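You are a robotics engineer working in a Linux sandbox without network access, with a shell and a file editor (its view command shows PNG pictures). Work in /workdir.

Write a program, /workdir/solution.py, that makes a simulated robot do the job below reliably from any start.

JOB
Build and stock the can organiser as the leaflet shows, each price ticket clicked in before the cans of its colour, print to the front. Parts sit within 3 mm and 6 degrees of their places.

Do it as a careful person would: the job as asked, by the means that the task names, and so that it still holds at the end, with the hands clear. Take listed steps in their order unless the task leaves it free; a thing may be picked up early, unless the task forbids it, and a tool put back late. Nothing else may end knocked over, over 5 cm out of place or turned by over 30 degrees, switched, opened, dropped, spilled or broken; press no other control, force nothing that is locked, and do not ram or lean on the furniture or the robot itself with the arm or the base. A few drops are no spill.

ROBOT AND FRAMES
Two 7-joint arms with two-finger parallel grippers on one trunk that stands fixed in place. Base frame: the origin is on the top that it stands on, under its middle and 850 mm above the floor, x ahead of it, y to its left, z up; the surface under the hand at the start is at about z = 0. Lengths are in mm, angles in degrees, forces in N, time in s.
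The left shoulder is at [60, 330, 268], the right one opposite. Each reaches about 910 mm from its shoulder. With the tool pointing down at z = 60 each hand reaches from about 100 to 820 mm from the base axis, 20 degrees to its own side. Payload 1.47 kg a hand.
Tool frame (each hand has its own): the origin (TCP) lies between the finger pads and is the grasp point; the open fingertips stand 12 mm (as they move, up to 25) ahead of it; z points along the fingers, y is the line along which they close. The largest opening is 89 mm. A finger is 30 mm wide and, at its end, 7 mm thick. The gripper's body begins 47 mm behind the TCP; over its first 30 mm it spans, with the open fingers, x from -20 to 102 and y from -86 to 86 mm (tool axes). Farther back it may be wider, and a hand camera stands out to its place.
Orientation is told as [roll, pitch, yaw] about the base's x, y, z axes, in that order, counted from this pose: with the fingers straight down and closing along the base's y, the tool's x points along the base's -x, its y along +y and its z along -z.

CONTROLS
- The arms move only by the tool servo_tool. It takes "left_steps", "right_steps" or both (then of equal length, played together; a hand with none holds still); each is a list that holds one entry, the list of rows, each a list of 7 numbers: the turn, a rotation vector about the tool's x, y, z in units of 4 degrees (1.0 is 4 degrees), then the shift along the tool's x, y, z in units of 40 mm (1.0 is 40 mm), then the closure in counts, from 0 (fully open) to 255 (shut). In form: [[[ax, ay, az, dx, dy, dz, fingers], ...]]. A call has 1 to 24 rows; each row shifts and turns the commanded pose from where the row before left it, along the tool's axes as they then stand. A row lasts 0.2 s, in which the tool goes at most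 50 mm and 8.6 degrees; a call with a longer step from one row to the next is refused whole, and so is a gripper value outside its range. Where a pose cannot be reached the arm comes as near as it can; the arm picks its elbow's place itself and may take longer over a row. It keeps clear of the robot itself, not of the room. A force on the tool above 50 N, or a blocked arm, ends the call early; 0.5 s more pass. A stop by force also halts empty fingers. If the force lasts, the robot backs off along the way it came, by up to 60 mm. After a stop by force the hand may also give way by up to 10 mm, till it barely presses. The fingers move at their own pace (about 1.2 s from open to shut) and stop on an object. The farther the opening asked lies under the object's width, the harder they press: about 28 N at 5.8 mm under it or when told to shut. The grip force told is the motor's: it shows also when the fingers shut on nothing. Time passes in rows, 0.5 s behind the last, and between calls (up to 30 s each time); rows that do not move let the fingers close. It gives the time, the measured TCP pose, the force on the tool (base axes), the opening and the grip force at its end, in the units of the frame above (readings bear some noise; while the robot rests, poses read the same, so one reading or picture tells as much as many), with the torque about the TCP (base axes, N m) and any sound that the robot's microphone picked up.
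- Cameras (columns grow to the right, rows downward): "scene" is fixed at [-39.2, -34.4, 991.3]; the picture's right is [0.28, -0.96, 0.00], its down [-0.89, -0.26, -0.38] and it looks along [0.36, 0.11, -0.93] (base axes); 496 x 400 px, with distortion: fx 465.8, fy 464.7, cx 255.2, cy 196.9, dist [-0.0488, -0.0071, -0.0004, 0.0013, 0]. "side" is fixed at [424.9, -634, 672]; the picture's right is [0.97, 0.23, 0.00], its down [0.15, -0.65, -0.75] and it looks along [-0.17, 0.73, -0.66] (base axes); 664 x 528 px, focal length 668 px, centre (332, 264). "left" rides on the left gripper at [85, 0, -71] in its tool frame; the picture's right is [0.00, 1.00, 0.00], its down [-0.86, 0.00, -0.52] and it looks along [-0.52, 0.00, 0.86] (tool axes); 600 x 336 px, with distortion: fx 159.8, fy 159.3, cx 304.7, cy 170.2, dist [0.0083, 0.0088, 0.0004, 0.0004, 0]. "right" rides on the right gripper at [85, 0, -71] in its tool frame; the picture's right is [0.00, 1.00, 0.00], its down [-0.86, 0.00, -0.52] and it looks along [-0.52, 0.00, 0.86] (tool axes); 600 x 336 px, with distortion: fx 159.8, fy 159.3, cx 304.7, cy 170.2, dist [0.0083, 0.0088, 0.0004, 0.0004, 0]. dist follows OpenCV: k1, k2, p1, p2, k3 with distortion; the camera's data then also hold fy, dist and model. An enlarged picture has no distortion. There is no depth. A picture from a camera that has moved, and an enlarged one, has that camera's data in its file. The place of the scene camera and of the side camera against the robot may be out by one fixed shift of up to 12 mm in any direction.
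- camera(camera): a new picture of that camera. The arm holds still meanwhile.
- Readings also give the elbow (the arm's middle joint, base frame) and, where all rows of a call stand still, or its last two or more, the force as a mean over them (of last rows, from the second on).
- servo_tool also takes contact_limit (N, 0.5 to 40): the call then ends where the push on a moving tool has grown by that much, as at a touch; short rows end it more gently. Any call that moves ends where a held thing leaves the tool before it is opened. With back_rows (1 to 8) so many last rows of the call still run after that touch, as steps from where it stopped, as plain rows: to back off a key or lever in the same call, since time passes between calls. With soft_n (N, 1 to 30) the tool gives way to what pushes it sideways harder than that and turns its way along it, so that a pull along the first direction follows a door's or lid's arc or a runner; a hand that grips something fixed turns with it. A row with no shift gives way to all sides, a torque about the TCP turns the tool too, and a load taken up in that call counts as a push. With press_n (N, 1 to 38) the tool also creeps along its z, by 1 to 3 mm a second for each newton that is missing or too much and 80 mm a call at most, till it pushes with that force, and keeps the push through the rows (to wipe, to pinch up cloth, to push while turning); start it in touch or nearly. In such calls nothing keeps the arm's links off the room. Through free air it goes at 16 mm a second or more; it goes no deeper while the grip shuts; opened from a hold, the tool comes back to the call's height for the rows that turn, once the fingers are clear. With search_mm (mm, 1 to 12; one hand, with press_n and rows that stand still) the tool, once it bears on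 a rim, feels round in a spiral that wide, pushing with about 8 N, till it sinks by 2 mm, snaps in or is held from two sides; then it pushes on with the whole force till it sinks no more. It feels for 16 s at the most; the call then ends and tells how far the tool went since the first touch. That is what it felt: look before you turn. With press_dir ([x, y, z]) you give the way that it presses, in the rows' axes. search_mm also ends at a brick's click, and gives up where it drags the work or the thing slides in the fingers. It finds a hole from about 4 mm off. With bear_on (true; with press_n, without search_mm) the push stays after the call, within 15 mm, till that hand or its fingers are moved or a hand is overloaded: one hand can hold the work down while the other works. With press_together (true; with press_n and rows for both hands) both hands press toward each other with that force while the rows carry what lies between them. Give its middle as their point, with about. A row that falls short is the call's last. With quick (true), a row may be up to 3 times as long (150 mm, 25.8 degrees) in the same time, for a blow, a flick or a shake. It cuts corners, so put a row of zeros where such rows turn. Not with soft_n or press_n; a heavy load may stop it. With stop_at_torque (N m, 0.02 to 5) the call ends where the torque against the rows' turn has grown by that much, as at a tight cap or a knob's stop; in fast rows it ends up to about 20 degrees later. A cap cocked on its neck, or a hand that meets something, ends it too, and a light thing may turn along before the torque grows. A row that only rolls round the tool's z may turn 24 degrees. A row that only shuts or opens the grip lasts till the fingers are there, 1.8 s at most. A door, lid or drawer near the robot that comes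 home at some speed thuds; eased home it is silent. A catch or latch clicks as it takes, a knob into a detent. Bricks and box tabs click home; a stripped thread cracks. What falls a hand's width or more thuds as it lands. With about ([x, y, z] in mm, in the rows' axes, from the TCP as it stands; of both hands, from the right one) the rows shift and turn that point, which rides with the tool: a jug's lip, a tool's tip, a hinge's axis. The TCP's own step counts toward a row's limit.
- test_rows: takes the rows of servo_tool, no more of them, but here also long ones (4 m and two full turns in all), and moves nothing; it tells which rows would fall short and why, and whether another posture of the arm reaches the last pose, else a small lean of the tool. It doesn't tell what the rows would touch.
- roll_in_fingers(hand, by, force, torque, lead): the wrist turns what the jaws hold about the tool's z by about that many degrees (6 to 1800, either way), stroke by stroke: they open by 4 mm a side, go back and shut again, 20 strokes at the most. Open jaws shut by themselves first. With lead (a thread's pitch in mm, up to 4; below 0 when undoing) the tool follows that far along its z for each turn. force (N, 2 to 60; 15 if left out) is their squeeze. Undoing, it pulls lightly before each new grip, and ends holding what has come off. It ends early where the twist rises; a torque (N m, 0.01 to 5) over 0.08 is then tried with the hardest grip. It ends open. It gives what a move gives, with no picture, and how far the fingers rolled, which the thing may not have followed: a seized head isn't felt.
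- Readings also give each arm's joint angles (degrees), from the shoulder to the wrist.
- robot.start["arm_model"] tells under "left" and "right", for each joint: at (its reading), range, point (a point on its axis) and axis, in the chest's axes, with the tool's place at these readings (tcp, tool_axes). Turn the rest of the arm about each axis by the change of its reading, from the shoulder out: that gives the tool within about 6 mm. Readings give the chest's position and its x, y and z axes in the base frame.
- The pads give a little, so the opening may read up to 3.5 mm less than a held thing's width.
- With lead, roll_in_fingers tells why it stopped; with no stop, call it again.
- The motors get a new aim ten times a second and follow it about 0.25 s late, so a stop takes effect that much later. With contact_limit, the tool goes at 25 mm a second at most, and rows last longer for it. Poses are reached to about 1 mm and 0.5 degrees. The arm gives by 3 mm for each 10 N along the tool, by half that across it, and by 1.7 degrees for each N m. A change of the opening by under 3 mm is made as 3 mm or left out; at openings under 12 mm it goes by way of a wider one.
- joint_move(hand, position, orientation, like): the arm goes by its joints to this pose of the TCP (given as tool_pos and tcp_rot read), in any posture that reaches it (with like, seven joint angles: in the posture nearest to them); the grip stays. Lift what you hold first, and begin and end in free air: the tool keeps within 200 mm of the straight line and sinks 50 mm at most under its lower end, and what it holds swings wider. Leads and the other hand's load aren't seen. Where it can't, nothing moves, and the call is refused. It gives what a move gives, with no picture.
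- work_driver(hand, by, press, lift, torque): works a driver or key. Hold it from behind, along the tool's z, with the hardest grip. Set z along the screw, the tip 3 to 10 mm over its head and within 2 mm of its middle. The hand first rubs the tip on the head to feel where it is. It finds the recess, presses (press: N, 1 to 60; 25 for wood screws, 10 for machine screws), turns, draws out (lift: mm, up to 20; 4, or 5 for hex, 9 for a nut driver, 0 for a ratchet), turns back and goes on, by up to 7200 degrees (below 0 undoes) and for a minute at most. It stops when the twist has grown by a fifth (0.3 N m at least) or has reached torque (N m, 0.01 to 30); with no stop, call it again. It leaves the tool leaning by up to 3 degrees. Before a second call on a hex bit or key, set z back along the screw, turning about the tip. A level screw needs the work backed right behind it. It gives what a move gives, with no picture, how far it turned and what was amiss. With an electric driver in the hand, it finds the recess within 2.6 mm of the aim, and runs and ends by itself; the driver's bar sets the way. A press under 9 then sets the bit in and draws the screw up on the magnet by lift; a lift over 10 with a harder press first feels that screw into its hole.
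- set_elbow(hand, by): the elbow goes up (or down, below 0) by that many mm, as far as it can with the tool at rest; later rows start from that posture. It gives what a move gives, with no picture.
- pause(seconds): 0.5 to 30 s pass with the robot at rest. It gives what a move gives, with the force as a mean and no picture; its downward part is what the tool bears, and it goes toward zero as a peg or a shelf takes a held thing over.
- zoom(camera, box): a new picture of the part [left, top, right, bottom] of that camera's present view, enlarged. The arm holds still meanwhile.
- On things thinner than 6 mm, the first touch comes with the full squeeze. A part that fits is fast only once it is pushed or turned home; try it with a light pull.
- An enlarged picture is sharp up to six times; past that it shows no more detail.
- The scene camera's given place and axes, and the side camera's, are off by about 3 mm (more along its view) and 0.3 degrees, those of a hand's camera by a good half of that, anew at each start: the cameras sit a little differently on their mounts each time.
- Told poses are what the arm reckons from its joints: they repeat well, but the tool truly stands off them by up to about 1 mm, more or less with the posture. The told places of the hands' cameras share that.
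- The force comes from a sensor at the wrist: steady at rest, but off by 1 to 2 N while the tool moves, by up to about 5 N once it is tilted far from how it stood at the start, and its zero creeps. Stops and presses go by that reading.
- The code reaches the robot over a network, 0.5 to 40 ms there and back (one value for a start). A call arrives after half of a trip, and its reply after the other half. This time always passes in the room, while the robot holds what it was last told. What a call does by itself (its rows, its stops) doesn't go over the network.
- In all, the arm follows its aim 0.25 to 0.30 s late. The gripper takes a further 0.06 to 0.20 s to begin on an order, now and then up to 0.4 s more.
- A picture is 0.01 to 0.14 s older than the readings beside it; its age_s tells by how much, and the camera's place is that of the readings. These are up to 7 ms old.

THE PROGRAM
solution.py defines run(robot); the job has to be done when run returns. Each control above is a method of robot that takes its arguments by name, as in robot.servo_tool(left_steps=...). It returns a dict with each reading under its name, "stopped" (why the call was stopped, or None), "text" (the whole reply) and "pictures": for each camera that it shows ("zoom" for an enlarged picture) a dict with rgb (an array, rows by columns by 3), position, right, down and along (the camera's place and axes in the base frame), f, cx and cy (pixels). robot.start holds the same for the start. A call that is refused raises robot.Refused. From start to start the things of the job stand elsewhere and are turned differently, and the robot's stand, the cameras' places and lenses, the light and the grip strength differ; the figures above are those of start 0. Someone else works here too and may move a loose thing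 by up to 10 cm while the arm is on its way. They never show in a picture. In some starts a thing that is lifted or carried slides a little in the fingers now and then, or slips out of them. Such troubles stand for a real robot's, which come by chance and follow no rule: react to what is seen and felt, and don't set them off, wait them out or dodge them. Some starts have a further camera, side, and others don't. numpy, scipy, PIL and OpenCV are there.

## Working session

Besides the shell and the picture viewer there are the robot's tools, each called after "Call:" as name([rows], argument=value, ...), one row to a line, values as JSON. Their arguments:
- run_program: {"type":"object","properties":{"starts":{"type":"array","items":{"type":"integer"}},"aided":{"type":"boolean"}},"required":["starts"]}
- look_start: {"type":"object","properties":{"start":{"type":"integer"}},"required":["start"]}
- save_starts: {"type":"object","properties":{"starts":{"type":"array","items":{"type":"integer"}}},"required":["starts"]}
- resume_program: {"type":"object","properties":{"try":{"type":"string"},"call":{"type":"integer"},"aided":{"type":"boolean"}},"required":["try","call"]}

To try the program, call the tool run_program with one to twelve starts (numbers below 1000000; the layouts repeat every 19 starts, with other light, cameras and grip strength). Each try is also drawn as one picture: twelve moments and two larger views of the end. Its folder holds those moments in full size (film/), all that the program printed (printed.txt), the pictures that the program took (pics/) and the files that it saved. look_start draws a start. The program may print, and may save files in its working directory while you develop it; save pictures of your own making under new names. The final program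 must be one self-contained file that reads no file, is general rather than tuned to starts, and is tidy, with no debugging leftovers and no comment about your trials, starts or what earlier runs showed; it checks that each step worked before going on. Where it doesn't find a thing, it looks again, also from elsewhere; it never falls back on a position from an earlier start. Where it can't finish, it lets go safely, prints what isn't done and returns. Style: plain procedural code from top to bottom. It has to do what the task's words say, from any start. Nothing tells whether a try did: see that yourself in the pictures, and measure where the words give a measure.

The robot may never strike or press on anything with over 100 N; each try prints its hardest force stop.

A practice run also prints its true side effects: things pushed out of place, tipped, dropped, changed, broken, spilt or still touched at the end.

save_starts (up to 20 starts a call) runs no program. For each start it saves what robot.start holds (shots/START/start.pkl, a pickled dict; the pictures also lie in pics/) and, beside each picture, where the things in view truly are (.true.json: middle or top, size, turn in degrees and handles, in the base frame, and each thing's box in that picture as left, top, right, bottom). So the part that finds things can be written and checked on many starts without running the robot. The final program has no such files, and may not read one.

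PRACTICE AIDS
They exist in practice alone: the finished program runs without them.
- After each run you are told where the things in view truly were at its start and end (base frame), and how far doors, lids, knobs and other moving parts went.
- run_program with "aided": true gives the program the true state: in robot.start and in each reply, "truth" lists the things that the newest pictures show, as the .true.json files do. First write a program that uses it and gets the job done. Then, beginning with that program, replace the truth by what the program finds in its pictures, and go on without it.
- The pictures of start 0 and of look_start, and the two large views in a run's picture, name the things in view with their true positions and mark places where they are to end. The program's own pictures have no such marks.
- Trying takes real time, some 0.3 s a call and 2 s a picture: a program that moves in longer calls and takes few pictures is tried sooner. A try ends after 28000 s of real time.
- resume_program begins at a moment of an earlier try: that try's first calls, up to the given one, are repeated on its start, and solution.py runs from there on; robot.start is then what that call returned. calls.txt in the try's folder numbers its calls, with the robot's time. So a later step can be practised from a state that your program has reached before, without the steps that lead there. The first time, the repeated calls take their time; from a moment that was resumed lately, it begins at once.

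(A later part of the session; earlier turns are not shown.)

```bash
cd /workdir && for k in 117 122; do echo == $k; sed -n '/^.* 9 divider/,$p' runs/029_start$k/log.txt | grep -vE 'load|let go|grip |reached|carrier|ticket' | cut -c1-170 | head -75; done
```

```text
== 117
 331 #250 v47 9 divider white left lean 0 cost 5.5 None
 337 #255 v48   seen <348.1 429.0 16.0|4.0> 1.0 (0.09 0.10) 0.10 
 346 #262 v49 ~  base <285.0 252.9 18.0|1.7> moved (0.67 0.19) 0.77
 351 #264 v49   down -0.10 0 (-0.30 1.3 0.80) ()
 355 #268 v50   seen <290.5 352.3 18.0|1.9> 1.0 (0.51 0.18) 0.06 
 355 #268 v50   check <0.5 0.2 0.0|0.2> 0.52 0.06
 355 #268 v50    slide 0 inf
 355 #268 v50    slide 25 28.5
 355 #268 v50    slide -25 inf
 355 #268 v50    slide 45 22.4
 355 #268 v50    slide -45 inf
 362 #272 v51   seen <347.8 254.8 18.0|-88.1> 1.0 (0.68 0.34) 0.19 
 374 #277 v51   slid (48.0 -0.60 -0.30) (-13.4 1.3 8.6)
 380 #282 v52   base <331.9 252.2 18.0|1.8> moved (0.30 0.05) 0.52
 382 #284 v53   seen <394.3 253.6 18.0|-88.3> 1.0 (0.65 5.3) 5.1 
 382 #284 v53   check <0.5 0.4 0.0|-0.1> 3.8 5.1
 382 #284 v53 RIGHTING
 386 #288 v54   seen <394.3 253.7 18.0|-88.2> 0.85 (0.18 0.12) 5.0 
 395 #295 v55   seen <393.9 254.2 18.0|-88.1> 0.98 (0.54 0.10) 0.04 
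 395 #295 v55   check <-0.1 0.1 0.0|0.1> 0.08 0.04
 398 #298 v56 inspect 0.85 (4.6 2.8 0.44 0.49 0.79 0.84 0.52 0.03 0.06 0.22)
 404 #301 v57 inspect 0.86 (2.2 4.1 0.09 0.10 0.25 0.22 0.08 0.73 0.12 0.49)
 404 #301 v57 SUSPECT 1
 411 #304 v58   seen <399.6 188.7 17.7|-88.9> 0.75 (4.6 1.3) 0.69 
 411 #304 v58   check <-1.0 4.1 -0.3|-0.6> 4.7 0.69
 411 #304 v58 10 can orange left lean 0 cost 1.6 None
 417 #308 v59   seen <380.8 -7.8 16.0|0.0> 0.56 (1.0 0.00) 0.00 
 430 #317 v60 ~  base <331.5 251.7 18.0|1.8> moved (0.08 0.09) 0.68
 438 #320 v60   down -0.10 (0.10 0.30 -1.9) ()
 442 #324 v61   seen <364.3 252.3 18.0|1.0> 0.55 (1.4 0.80) 0.00 
 442 #324 v61   check <1.3 -0.4 0.0|-0.8> 1.4 0.00
 442 #324 v61 11 can blue left lean -15 cost 6.5 None
 451 #329 v62   seen <380.6 -79.3 16.0|25.0> 0.49 (0.32 1.0) 0.00 
 465 #338 v63 ~  base <332.2 251.8 18.0|1.6> moved (0.66 0.19) 0.70
 473 #341 v63   down 0.30 (0.10 0.30 -1.8) ()
 477 #345 v64   seen <366.3 185.5 18.0|1.0> 0.53 (1.4 0.62) 0.00 
 477 #345 v64   check <0.8 -1.2 0.0|-0.6> 1.4 0.00
 477 #345 v64 12 can black left lean 0 cost 6.8 None
 483 #350 v65   seen <280.7 -79.1 16.0|0.0> 0.50 (0.57 1.0) 0.00 
 499 #360 v66   base <331.5 251.9 18.0|1.8> moved (0.65 0.17) 0.57
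 508 #363 v66   down 0.30 (-0.20 0.10 -1.6) ()
 512 #367 v67   seen <361.4 317.6 18.0|2.0> 0.54 (1.3 0.21) 0.00 
 512 #367 v67   check <0.5 -1.2 0.0|0.2> 1.3 0.00
 512 #367 v67 13 can orange left lean 0 cost 2.3 None
 519 #372 v68   seen <280.6 64.3 16.0|25.0> 0.50 (0.81 1.0) 0.00 
 531 #380 v69 ~  base <331.4 251.5 18.0|1.8> moved (0.44 0.02) 0.60
 538 #383 v69   down 6.6 (-0.10 0.20 -1.8) ()
 543 #387 v70   seen <308.7 249.5 18.0|1.0> 0.53 (1.5 0.81) 0.00 
 543 #387 v70   check <0.9 -1.2 0.0|-0.8> 1.5 0.00
 543 #387 v70 14 can blue left lean 0 cost 11.0 None
 549 #392 v71   seen <280.5 -8.0 16.0|49.0> 0.53 (1.1 0.00) 0.00 
 560 #400 v72   base <331.3 252.0 18.0|1.8> moved (0.54 0.01) 0.56
 568 #403 v72   down 0.50 (0.00 0.20 -2.0) ()
 572 #407 v73   seen <309.8 185.3 18.0|5.0> 0.48 (0.00 3.2) 0.00 
 572 #407 v73   check <0.0 -0.0 0.0|3.2> 0.00 0.00
 572 #407 v73 15 can black left lean 0 cost 6.4 None
 578 #411 v74   seen <380.4 64.4 16.0|-26.0> 0.52 (0.58 5.0) 0.00 
 592 #420 v75   base <331.0 252.3 18.0|1.8> moved (0.40 0.04) 0.46
 600 #423 v75   down -0.00 (0.00 0.30 -1.9) ()
 605 #427 v76   seen <305.2 317.5 18.0|0.0> 0.49 (0.20 1.8) 0.00 
 605 #427 v76   check <-0.2 0.0 0.0|-1.8> 0.20 0.00
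 610 #432 v77   seen <200.7 64.6 16.0|-90.0> 1.0 (0.63 0.44) 0.43 
 621 #440 v78 ~  base <331.6 252.4 18.0|1.8> moved (0.65 0.06) 0.80
 626 #442 v78   down 0.30 0 (0.80 0.80 -2.1) (snap)
 630 #446 v79   seen <253.8 184.0 18.0|-88.2> 1.0 (0.12 0.41) 0.41 
 630 #446 v79   check <-0.1 -0.0 0.0|-0.1> 0.17 0.41
 637 #451 v80   seen <200.7 -79.3 16.0|-90.0> 0.99 (0.16 0.58) 0.46 
 649 #460 v81 ~  base <331.2 252.1 18.0|1.8> moved (0.50 0.08) 0.81
 653 #462 v81   down 5.0 0 (1.2 0.30 -2.7) (snap)
 654 #463 v81    pressed {'press_n': 10} (247.6 249.6 65.4) (-4.1 2.4 10.4) (snap)
 659 #468 v82   seen <251.4 249.8 18.0|-88.3> 1.0 (0.22 0.23) 0.23 
 659 #468 v82   check <-0.2 0.1 0.0|-0.0> 0.19 0.23
 664 #473 v83   seen <200.7 -7.4 16.0|-90.1> 0.90 (2.3 0.09) 0.03 
 677 #482 v84 ~  base <331.4 252.2 18.0|1.8> moved (0.18 0.00) 0.81
 681 #484 v84   down 0.20 0 (0.40 1.7 -2.2) (snap)
== 122
 367 #277 v55 9 divider white left lean 0 cost 4.4 None
 373 #281 v56   seen <355.0 422.9 16.0|-0.1> 1.0 (0.14 0.16) 0.16 
 382 #288 v57 ~  base <324.8 259.0 18.0|2.7> moved (0.47 0.01) 0.79
 387 #290 v57   down 0.10 0 (0.60 0.30 -0.10) ()
 391 #294 v58   seen <328.6 357.8 18.1|2.4> 0.94 (0.73 0.78) 0.72 
 391 #294 v58   check <0.5 -0.5 0.1|-0.3> 0.55 0.72
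 391 #294 v58    slide 0 23.4
 391 #294 v58    slide 25 19.4
 391 #294 v58    slide -25 inf
 391 #294 v58    slide 45 17.3
 397 #297 v59 inspect 0.87 (4.2 4.8 0.01 0.71 6.6 0.06 0.04 0.24 0.07 0.09)
 403 #300 v60 inspect 0.85 (6.3 5.5 0.22 0.65 0.09 0.01 0.04 0.50 0.23 0.44)
 403 #300 v60 SUSPECT 2
 408 #303 v61   seen <384.7 327.2 18.0|-87.4> 0.96 (0.70 5.0) 5.4 
 408 #303 v61   check <0.4 0.6 -0.0|-0.0> 4.1 5.4
 408 #303 v61 RIGHTING
 411 #307 v62   seen <384.7 327.3 18.0|-87.4> 0.92 (0.08 0.03) 5.4 
 420 #314 v63   seen <384.6 327.5 18.0|-87.5> 0.98 (0.27 0.18) 0.17 
 420 #314 v63   check <0.0 0.5 -0.0|-0.1> 0.41 0.17
 420 #314 v63 SUSPECT 1
 423 #317 v64   seen <390.8 195.7 17.9|-87.5> 0.91 (0.84 4.9) 5.3 
 423 #317 v64   check <0.1 0.7 -0.1|-0.1> 4.2 5.3
 423 #317 v64 RIGHTING
 427 #321 v65   seen <390.7 195.5 18.0|-87.5> 0.92 (0.23 0.04) 5.3 
 436 #328 v66   seen <390.7 195.9 18.0|-87.5> 0.98 (0.40 0.16) 0.16 
 436 #328 v66   check <-0.2 0.5 -0.0|-0.2> 0.48 0.16
 436 #328 v66 10 can orange left lean 0 cost 1.7 None
 442 #332 v67   seen <380.3 -6.7 16.0|-2.0> 0.54 (0.86 3.0) 0.00 
 456 #341 v68 ~  base <325.4 258.7 18.0|2.5> moved (0.23 0.08) 0.88
 465 #344 v68   down -0.20 (0.30 0.30 -1.8) ()
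 469 #348 v69   seen <358.2 259.3 18.0|3.0> 0.51 (1.5 0.46) 0.00 
 469 #348 v69   check <1.3 -0.9 0.0|0.5> 1.5 0.00
 469 #348 v69 11 can blue left lean 0 cost 6.2 None
 475 #353 v70   seen <380.4 -78.7 16.0|24.0> 0.48 (0.57 2.0) 0.00 
 489 #362 v71 ~  base <325.5 258.8 18.0|2.6> moved (0.19 0.03) 0.86
 498 #365 v71   down -0.30 (0.50 0.20 -1.7) ()
 502 #369 v72   seen <360.1 194.3 18.0|2.0> 0.51 (0.10 0.57) 0.00 
 502 #369 v72   check <0.1 -0.0 0.0|-0.6> 0.10 0.00
 502 #369 v72 12 can black left lean 0 cost 5.4 None
 508 #374 v73   seen <280.4 -78.8 16.0|-1.0> 0.45 (0.14 3.0) 0.00 
 523 #383 v74 ~  base <325.3 258.6 18.0|2.6> moved (0.35 0.03) 0.84
 532 #386 v74   down -0.30 (0.40 0.00 -1.7) ()
 535 #390 v75   seen <353.5 326.0 18.0|1.0> 0.53 (0.32 1.6) 0.00 
 535 #390 v75   check <-0.3 0.1 0.0|-1.6> 0.32 0.00
 535 #390 v75 13 can orange left lean 0 cost 2.2 None
 542 #395 v76   seen <266.9 81.6 16.0|-156.0> 0.52 (0.98 0.00) 0.00 
 554 #403 v77 ~  base <325.1 258.7 18.0|2.6> moved (0.26 0.02) 0.77
 562 #406 v77   down 0.10 (0.70 -0.10 -0.80) ()
 566 #410 v78   seen <302.1 257.7 18.0|180.0> 0.48 (0.60 2.6) 0.00 
 566 #410 v78   check <0.6 -0.0 0.0|177.4> 0.60 0.00
 566 #410 v78 14 can blue left lean 0 cost 10.6 None
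 572 #415 v79   seen <279.8 -7.5 16.0|49.0> 0.54 (0.71 2.0) 0.00 
 585 #423 v80 ~  base <325.1 259.2 18.0|2.6> moved (0.50 0.05) 0.92
 593 #426 v80   down 0.10 (0.40 0.30 -1.8) ()
 597 #430 v81   seen <305.8 192.5 18.0|3.0> 0.53 (1.4 0.43) 0.00 
 597 #430 v81   check <1.4 0.2 0.0|0.4> 1.4 0.00
 597 #430 v81 15 can black left lean 0 cost 10.0 None
 603 #434 v82   seen <379.6 65.0 16.0|-25.0> 0.45 (0.81 1.0) 0.00 
 616 #443 v83 ~  base <325.0 259.1 18.0|2.7> moved (0.13 0.08) 0.75
 625 #446 v83   down 0.00 (0.70 0.20 -1.7) ()
 629 #450 v84   seen <299.6 324.0 18.0|2.0> 0.54 (1.3 0.65) 0.00 
 629 #450 v84   check <1.3 -0.1 0.0|-0.7> 1.3 0.00
 634 #455 v85   seen <200.1 65.3 16.0|-90.1> 1.0 (0.89 0.54) 0.43 
 645 #463 v86 ~  base <325.3 259.2 18.0|2.5> moved (0.38 0.12) 0.83
 651 #465 v86   down 1.3 0 (0.20 0.40 1.5) ()
 652 #466 v86    pressed {'press_n': 14} (244.5 189.3 60.7) (-4.1 3.7 13.2) (snap)
 657 #471 v87   seen <248.5 190.0 18.0|-87.5> 1.0 (0.23 0.59) 0.59 
 657 #471 v87   check <-0.2 0.2 0.0|-0.1> 0.17 0.59
 664 #476 v88   seen <199.8 -78.6 16.0|-90.1> 0.98 (1.2 0.23) 0.12 
 677 #485 v89 ~  base <325.3 259.0 18.0|2.5> moved (0.21 0.02) 0.76
 682 #487 v89   down 1.4 0 (0.80 0.30 0.60) ()
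 684 #488 v89    pressed {'press_n': 14} (242.6 255.4 60.1) (-4.9 1.5 13.7) (snap)
 690 #493 v90   seen <245.5 255.6 18.0|-87.2> 1.0 (0.17 0.24) 0.12 
 690 #493 v90   check <-0.1 0.1 0.0|0.2> 0.15 0.12
 695 #498 v91   seen <199.9 -6.5 16.0|-90.1> 0.94 (0.95 0.19) 0.17 
```

```bash
cd /workdir && ls && wc -l src/*.py && ps aux | grep t_mc | head; grep -vE '^[0-9]+ ok .*\[\]$' v/mc_a.txt v/mc_b.txt | cut -c1-220; wc -l v/mc_a.txt v/mc_b.txt
```

```text
build.sh
dev
mont.py
pics
runs
shots
solution.py
src
src_bak_024
src_bak_028
start0
v
zm.py
   374 src/a_model.py
   425 src/b_plan.py
   126 src/c_move.py
   462 src/d_see.py
   632 src/e_job.py
    47 src/z_dev.py
  2066 total
agent     9758  0.0  0.0   4320  2656 ?        S    11:36   0:00 grep t_mc
v/mc_a.txt:25 FAIL no hand can bring a green low stop to its place step [5] S [0 0] base <338.6 64.1 18.0|-3.1> slid 0 x0 maxcost 24 stopovers 0 t 126 cpu 106 []
v/mc_a.txt:27 FAIL no hand can bring a green low stop to its place step [5] S [  0 200] base <191.5 242.4 18.0|8.1> slid 0 x0 maxcost 30 stopovers 0 t 130 cpu 10 []
v/mc_b.txt:113 ok S [0 0] base <264.5 41.3 18.0|-85.0> slid 0 x0 maxcost 53 stopovers 1 t 424 cpu 179 ['5 low stop green left lean (fallen 45.0 ']
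v/mc_b.txt:127 ok S [0 0] base <334.0 65.1 18.0|-89.1> slid -26 x1 maxcost 48 stopovers 1 t 447 cpu 123 ['5 low stop green left lean (fallen 45.0 ']
v/mc_b.txt:142 FAIL no hand can bring a green low stop to its place step [5] S [0 0] base <224.2 44.4 18.0|11.4> slid 0 x0 maxcost 19 stopovers 0 t 115 cpu 119 []
  47 v/mc_a.txt
  37 v/mc_b.txt
  84 total
```

```bash
cd /workdir && cat src/a_model.py
```

```text
"""Build and stock the can organiser.

Lengths are in mm and angles in degrees. A pose is a 4 x 4 matrix in the robot's base frame.
A part's own frame lies in the middle of its body's lower face, x along its width and z up.
"""
from functools import lru_cache
from itertools import islice, product
from types import SimpleNamespace

import cv2
import numpy as np
from scipy.ndimage import gaussian_filter
from scipy.optimize import least_squares
from scipy.spatial.distance import cdist
from scipy.spatial.transform import Rotation

HANDS = ("left", "right")
PLATES = ("tall stop", "low stop", "divider")

# Width, thickness and height of each body, the cut at its top corners, and where its tabs are.
SIZES = {"tall stop": (52, 4, 75), "low stop": (52, 4, 40), "divider": (140, 4, 55),
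         "ticket": (47.8, 7.4, 30), "can": (53, 53, 111)}
CORNER_CUTS = {"tall stop": 8, "low stop": 8, "divider": 15, "ticket": 1}
TABS = {"tall stop": (0,), "low stop": (0,), "divider": (-40, 40), "ticket": (0,), "can": ()}
TAB_WIDTH, TAB_DEPTH = 24, 10
SLOT_SIZE = (24.6, 4.6)
# A ticket's label: width, lower and upper edge. A can's rim: radii. Its pull tab: size and middle.
LABEL = (40.2, 2.8, 23.4)
RIM_RADII = (21, 21.4, 21.8, 22.2, 22.6)
PULL_TAB = ((13.4, 24), (0, -6.2, 108.7))
# Weights on red, green and blue that make a thing of each colour stand out from grey.
TINTS = {"red": (1, -0.5, -0.5), "green": (-0.7, 1, -0.3), "blue": (-0.8, 0, 0.8),
         "orange": (0.7, 0, -0.7), "white": (0.33, 0.33, 0.33), "black": (-0.33, -0.33, -0.33)}

# The organiser's base: x runs from its front edge to the back, y to the left.
BASE_SIZE = (190, 226, 18)
LANES = {"black": 66, "orange": 0, "blue": -66}
# The leaflet's steps in order: kind of part, colour, and x, y and yaw of its place on the base.
LEAFLET = (
    [("tall stop", "red", 62, y, -90) for y in (0, -66, 66)]
    + [("low stop", "green", -54, y, -90) for y in (-66, 0, 66)]
    + [("divider", "white", 8, y, 0) for y in (-99, -33, 33, 99)]
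    + [("can", colour, 31.5, LANES[colour], 0) for colour in ("orange", "blue", "black")]
    + [("can", colour, -23.6, LANES[colour], 0) for colour in ("orange", "blue", "black")]
    + [("ticket", colour, -80, LANES[colour], -90) for colour in ("blue", "orange", "black")])

# The rack that the plates come in, and the tray with the cans and tickets.
CARRIER_TOP = 16
RACK_SLOTS = ([("tall stop", "red", -58, y, -90) for y in (-72, 0, 72)]
              + [("low stop", "green", -103, y, -90) for y in (-72, 0, 72)]
              + [("divider", "white", 47, y, 0) for y in (-84, -28, 28, 84)])
TICKET_PITCH = 72

# Furniture and goods to keep clear of, as two corners of a box, counted from the rack's middle.
KEEP_OUT = [
    ((-148, 193, 0), (400, 253, 1000)),      # side frame of the shelf
    ((-198, 173, 0), (-143, 273, 180)),      # packets that hang on it
    ((-800, 305, 0), (400, 400, 1000)),      # curtain
    ((322, -1200, 0), (420, 253, 1000)),     # back rail and wall
    ((-5, -1200, 0), (330, -665, 280)),      # bottles
    ((-125, -1200, 0), (0, -720, 135)),      # other cans
    ((147, -505, 0), (330, 0, 60)),          # the leaning leaflet, in steps
    ((175, -505, 0), (330, 0, 130)),
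    ((210, -505, 0), (330, 0, 200)),
    ((245, -505, 0), (330, 0, 275))]
# Room to leave to the furniture and to the idle arm: as wanted, and at the least.
MARGINS = ((15, 22), (3, 18))

# The arms: shoulder, step from each joint to the next, joint ranges, and capsules round the links
# of the left arm (link, two ends in that link's frame, radius). The right arm is its mirror image.
SHOULDERS = {"left": (60, 330, 268), "right": (60, -330, 268)}
JOINT_STEPS = [(0, 0, 0), (0, 0, 0), (0, 0, 293), (52.5, 0, 0), (-77.5, 0, 342.5), (0, 0, 0),
               (-76, 0, 97)]
TOOL_LENGTH = 149.9
JOINT_LOW = np.array([-170, -110, -150, 15, -130, -60, -171])
JOINT_HIGH = np.array([170, 110, 150, 176, 130, 150, 171])
# A posture in which the arm is at ease, and how far each joint may be from it where the hands meet.
EASY_JOINTS = np.array([35, -5, -15, 110, 0, 70, 0])
EASY_SPAN = np.array([75, 45, 80, 48, 100, 52, 160])
LINK_CAPSULES = [
    (0, (0, 0, -100), (0, 0, 0), 50), (0, (0, 10, 0), (0, -50, 0), 50),
    (1, (0, -85, 0), (0, -85, 90), 52), (1, (0, -85, 100), (0, 0, 130), 50),
    (1, (0, 0, 130), (0, 0, 200), 48),
    (2, (0, 0, -93), (52, 0, 0), 48), (2, (52, 0, 0), (52, 30, 0), 48),
    (3, (0, 75, 0), (-67, 70, 57), 48), (3, (-77, 70, 67), (-77, 0, 77), 46),
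    (3, (-77, 0, 77), (-77, 0, 177), 46),
    (4, (0, 0, -165), (0, 55, -75), 40), (4, (0, 55, -75), (0, 70, 0), 34),
    (5, (0, 40, 0), (0, -10, 0), 40), (5, (0, 0, 0), (-76, 0, 5), 42),
    (5, (-76, 0, -5), (-76, 0, 95), 42)]
FULL_GAP, GAP_PER_COUNT, SHUT = 88.7, 0.348, 255
# How far a held part may have slid down in the fingers.
SAG = 20


# ---------------------------------------------------------------------------------------------
# Poses

def shift(x=0.0, y=0.0, z=0.0):
    pose = np.eye(4)
    pose[:3, 3] = x, y, z
    return pose


def turn(axis, degrees):
    pose = np.eye(4)
    pose[:3, :3] = Rotation.from_euler(axis, degrees, degrees=True).as_matrix()
    return pose


def upright(x, y, z, yaw=0.0):
    return shift(x, y, z) @ turn("z", yaw)


def nudge(values):
    """The pose for a shift (three numbers) and a rotation vector in degrees (three more)."""
    pose = shift(*values[:3])
    pose[:3, :3] = Rotation.from_rotvec(np.radians(values[3:6])).as_matrix()
    return pose


def inverse(pose):
    return np.linalg.inv(pose)


def transform(pose, points):
    """Points carried by a pose, or by each of a stack of poses."""
    rotation = np.swapaxes(pose[..., :3, :3], -1, -2)
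    return np.asarray(points, float) @ rotation + pose[..., None, :3, 3]


def yaw_of(pose):
    return np.degrees(np.arctan2(pose[..., 1, 0], pose[..., 0, 0]))


def wrapped(degrees):
    return (np.asarray(degrees) + 180) % 360 - 180


def unit(vectors):
    return vectors / np.linalg.norm(vectors, axis=-1, keepdims=True)


def tilt_of(pose):
    return np.degrees(np.arccos(np.clip(pose[2, 2], -1, 1)))


def levelled(pose):
    return upright(*pose[:3, 3], yaw_of(pose))


def apart(a, b):
    """Distance and angle between two poses."""
    angle = Rotation.from_matrix(a[:3, :3].T @ b[:3, :3]).magnitude()
    return np.linalg.norm(a[:3, 3] - b[:3, 3]), np.degrees(angle)


DOWN = turn("y", 180)


# ---------------------------------------------------------------------------------------------
# Kinematics

def link_frames(hand, joints):
    """Poses of the seven links and the tool, for each row of joint angles."""
    angles = np.radians(np.atleast_2d(joints))
    frame, frames = shift(*SHOULDERS[hand]), []
    for i, step in enumerate(JOINT_STEPS):
        a, b = (2, 0) if i % 2 else (0, 1) if hand == "right" else (1, 0)
        link = np.tile(shift(*step), (len(angles), 1, 1))
        link[:, a, a] = link[:, b, b] = np.cos(angles[:, i])
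        link[:, b, a] = np.sin(angles[:, i])
        link[:, a, b] = -link[:, b, a]
        frame = frame @ link
        frames.append(frame)
    frames.append(frame @ shift(z=TOOL_LENGTH) @ np.diag([-1, -1, 1, 1]))
    return np.stack(frames, 1)


def follow(hand, joints, goals, rounds):
    """Bring each posture to its goal pose by least joint motion, as the servo does.

    Returns the joint angles, whether the goal was reached, and how far from singular the arm is.
    """
    joints = np.array(joints, float)
    lever, side = 300.0, 1 if hand == "right" else -1
    for _ in range(rounds + 1):
        frames = link_frames(hand, joints)
        tool = frames[:, 7]
        axes = side * frames[:, :7, :3, 2]
        axes[:, 1::2] = frames[:, 1:7:2, :3, 1]
        arms = (tool[:, None, :3, 3] - frames[:, :7, :3, 3]) / lever
        jacobian = np.concatenate([np.cross(axes, arms), axes], 2)
        twist = Rotation.from_matrix(goals[..., :3, :3] @ np.swapaxes(tool[:, :3, :3], 1, 2))
        error = np.c_[(goals[..., :3, 3] - tool[:, :3, 3]) / lever, twist.as_rotvec()]
        square = np.swapaxes(jacobian, 1, 2) @ jacobian
        step = (jacobian @ np.linalg.solve(square + 1e-3 * np.eye(6), error[..., None]))[..., 0]
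        joints += np.degrees(step / np.maximum(1, 2 * np.abs(step).max(1, keepdims=True)))
    agility = np.sqrt(np.abs(np.linalg.eigvalsh(square)[:, 0]))
    return joints, np.abs(error).max(1) < 2e-3, agility


def in_range(joints):
    return ((joints > JOINT_LOW) & (joints < JOINT_HIGH)).all(-1)


def solve_arm(hand, seeds, goals):
    """Postures near the seeds that reach the goals, and whether they do so within the joints' ranges."""
    spins = yaw_of(inverse(link_frames(hand, seeds)[:, 7]) @ goals)
    seeds = seeds + np.outer(spins if hand == "right" else -spins, np.eye(7)[6])
    joints, reached, _ = follow(hand, seeds, goals, 18)
    return wrapped(joints), reached & in_range(wrapped(joints))


def postures(hand, goal, count=28):
    """Joint angles that reach a pose, with the elbow in many different places."""
    rng = np.random.default_rng(0)
    wrist = transform(goal, [(0, 0, -240)])[0] - SHOULDERS[hand]
    heading = np.degrees(np.arctan2(wrist[1], wrist[0])) * (1 if hand == "right" else -1)
    swing = np.linspace(-110, 110, count)
    seeds = np.tile([heading, 0, 0, 115, 0, 70, 0], (count, 1)).astype(float)
    seeds[:, 0] += swing
    seeds[:, 1] += rng.uniform(-50, 40, count)
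    seeds[:, 2] -= swing * rng.uniform(0.3, 1.1, count)
    joints, reached = solve_arm(hand, seeds, goal)
    return joints[reached]


# ---------------------------------------------------------------------------------------------
# Clearance: the robot is a set of balls, everything else a set of boxes and upright cylinders

@lru_cache(None)
def ball_row(start, end, radius, spacing):
    count = int(np.ceil(np.linalg.norm(np.subtract(end, start)) / spacing)) + 1
    return np.c_[np.linspace(start, end, count), np.full(count, radius)]


def link_balls(hand, frames, links=range(6)):
    """Centres and radii of the balls round these links, for each posture."""
    mirror = (1, 1 if hand == "left" else -1, 1)
    rows = [(link, ball_row(start, end, radius, 40))
            for link, start, end, radius in LINK_CAPSULES if link in links]
    centres = [transform(frames[:, link], balls[:, :3] * mirror) for link, balls in rows]
    return np.concatenate(centres, 1), np.concatenate([balls[:, 3] for _, balls in rows])


def fingertip(gap):
    """How far the fingertips stand ahead of the TCP at this opening."""
    return 24.5 - 12.5 * (max(gap - 25, 0) / 64) ** 2


@lru_cache(None)
def tool_balls(gap):
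    """Balls round the gripper and its camera, in the tool's frame."""
    tip, half = fingertip(gap), gap / 2
    rows = [ball_row((0, -34, -66), (0, 34, -66), 19, 17),
            ball_row((0, -26, -90), (0, 26, -90), 27, 26),
            ball_row((0, -14, -120), (0, 14, -120), 38, 28),
            ball_row((0, 0, -150), (0, 0, -200), 42, 50),
            ball_row((-42, 0, -93), (-42, 0, -106), 16, 13),
            ball_row((40, 0, -100), (78, 0, -88), 14, 19),
            ball_row((88, 0, -78), (97, 0, -84), 17, 10)]
    for side in (-1, 1):
        pad, rib = side * (half + 3.3), side * (half + 8.5)
        for z in (tip - 3.3, tip - 13, tip - 24):
            rows.append(ball_row((-12.7, pad, z), (12.7, pad, z), 3.3, 6.5))
        for z in (tip - 11, tip - 22):
            rows.append(ball_row((-5, rib, z), (5, rib, z), 4, 10))
        rows.append(ball_row((0, side * (half + 8), -24), (0, side * (34 + 0.43 * gap), -45), 15, 14))
    return np.concatenate(rows)


def profile(kind):
    """The corners round the face of a plate or ticket, with its tabs."""
    half, height, cut = SIZES[kind][0] / 2, SIZES[kind][2], CORNER_CUTS[kind]
    corners = [(half, 0), (half, height - cut), (half - cut, height),
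               (cut - half, height), (-half, height - cut), (-half, 0)]
    for tab in TABS[kind]:
        left, right = tab - TAB_WIDTH / 2, tab + TAB_WIDTH / 2
        corners += [(left, 0), (left, -TAB_DEPTH), (right, -TAB_DEPTH), (right, 0)]
    return np.insert(np.array(corners, float), 1, 0, axis=1)


def load_balls(kind, in_hand):
    """Balls round a held part, in the tool's frame."""
    if kind == "can":
        foot = [(20 * np.cos(angle), 20 * np.sin(angle), 6, 6.5) for angle in np.radians(range(0, 360, 45))]
        balls = np.r_[foot, ball_row((0, 0, 27), (0, 0, 80), 26.5, 27)] - (0, 0, SAG, 0)
    else:
        end, low = SIZES[kind][0] / 2 - 4, 4 - TAB_DEPTH - SAG
        balls = np.r_[ball_row((-end, 0, low), (end, 0, low), 4, 15), np.insert(profile(kind)[:6], 3, 2, axis=1)]
    return np.c_[transform(in_hand, balls[:, :3]), balls[:, 3]]


def block(pose, size, radius=0.0):
    """An obstacle that stands on a pose, with its upright edges rounded by the radius."""
    half = np.array(size, float) / 2
    centre = pose @ shift(z=half[2])
    return SimpleNamespace(inward=inverse(centre), half=half - (radius, radius, 0), radius=radius,
                           middle=centre[:3, 3], extent=np.abs(centre[:3, :3]) @ half)


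def box(low, high):
    middle = np.add(low, high) / 2
    return block(shift(middle[0], middle[1], low[2]), np.subtract(high, low))


def part_block(part, spread=0.0):
    width, thickness, height = SIZES[part.kind]
    radius = spread + (width / 2 if part.kind == "can" else 0)
    return block(part.pose, (width + 2 * spread, thickness + 2 * spread, height), radius)


def stand_blocks():
    """The table top, the camera mast with its foot, and the arms' pedestals."""
    found = [box((-900, -1500, -100), (1200, 1500, 0)),
             box((-110, -28, 0), (65, 28, 105)), block(shift(), (92, 92, 95), 46),
             block(shift(12, -4, 100) @ turn("y", -15.3), (70, 70, 900), 35)]
    for x, y, _ in SHOULDERS.values():
        found += [block(shift(x, y), (130, 130, 168), 65), block(shift(x, y), (150, 150, 30), 75)]
    return found


def obstacles(cell, without=None, spread=0.0):
    """The robot's stand, the furniture and the things of the job, as far as they are known."""
    found = stand_blocks() + [box(cell.anchor + low - cell.margins[0], cell.anchor + high + cell.margins[0])
                              for low, high in KEEP_OUT if cell.anchor is not None]
    if cell.base is not None:
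        found.append(block(cell.base @ shift(z=-BASE_SIZE[2]), BASE_SIZE))
    return found + [part_block(part, spread) for part in cell.parts if part is not without]


def gaps(blocks, centres, radii):
    """For each set of balls, its gap to each of the obstacles, up to 60 mm."""
    found = np.full((len(centres), len(blocks)), 60.0)
    low, high = (centres - radii[:, None]).min((0, 1)), (centres + radii[:, None]).max((0, 1))
    for i, item in enumerate(blocks):
        if (np.abs(np.clip(item.middle, low, high) - item.middle) - item.extent).max() > 60:
            continue
        x, y, z = (np.abs(transform(item.inward, centres.reshape(-1, 3))) - item.half).T
        flat = (np.sqrt(np.maximum(x, 0) ** 2 + np.maximum(y, 0) ** 2)
                + np.minimum(np.maximum(x, y), 0) - item.radius)
        gap = np.sqrt(np.maximum(flat, 0) ** 2 + np.maximum(z, 0) ** 2) + np.minimum(np.maximum(flat, z), 0)
        found[:, i] = np.minimum((gap.reshape(len(centres), -1) - radii).min(1), 60)
    return found


def tool_gaps(blocks, poses, balls):
    return gaps(blocks, transform(poses, balls[:, :3]), balls[:, 3])


def arm_gaps(blocks, hand, joints, idle):
    """For each posture, the arm's gaps to the obstacles, to its own shoulder and to the idle arm."""
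    frames = link_frames(hand, joints)
    centres, radii = link_balls(hand, frames, range(1, 6))
    body = tool_balls(50)
    body = body[body[:, 3] > 10]
    whole = np.concatenate([centres, transform(frames[:, 7], body[:, :3])], 1)
    sizes = np.r_[radii, body[:, 3]]
    other_arm = (cdist(whole.reshape(-1, 3), idle[:, :3]) - idle[:, 3]).min(1).reshape(len(whole), -1)
    shoulder, shoulder_radii = link_balls(hand, frames, (0, 1))
    wrist = len(link_balls(hand, frames[:1], (1, 2, 3))[1]) + 2
    own = np.linalg.norm(whole[:, wrist:, None] - shoulder[:, None], axis=3) - shoulder_radii
    return np.c_[gaps(blocks, centres, radii), (own.min(2) - sizes[wrist:]).min(1) - 10,
                 (other_arm - sizes).min(1)]


def arm_as_balls(cell, hand, joints):
    """An idle arm as balls, with the room that the robot keeps round it."""
    frames = link_frames(hand, joints)
    centres, radii = link_balls(hand, frames)
    balls = tool_balls(FULL_GAP)
    balls = balls[balls[:, 3] > 10]
    centres = np.r_[centres[0], transform(frames[0, 7], balls[:, :3])]
    return np.c_[centres, np.r_[radii, balls[:, 3]] + cell.margins[1]]
```

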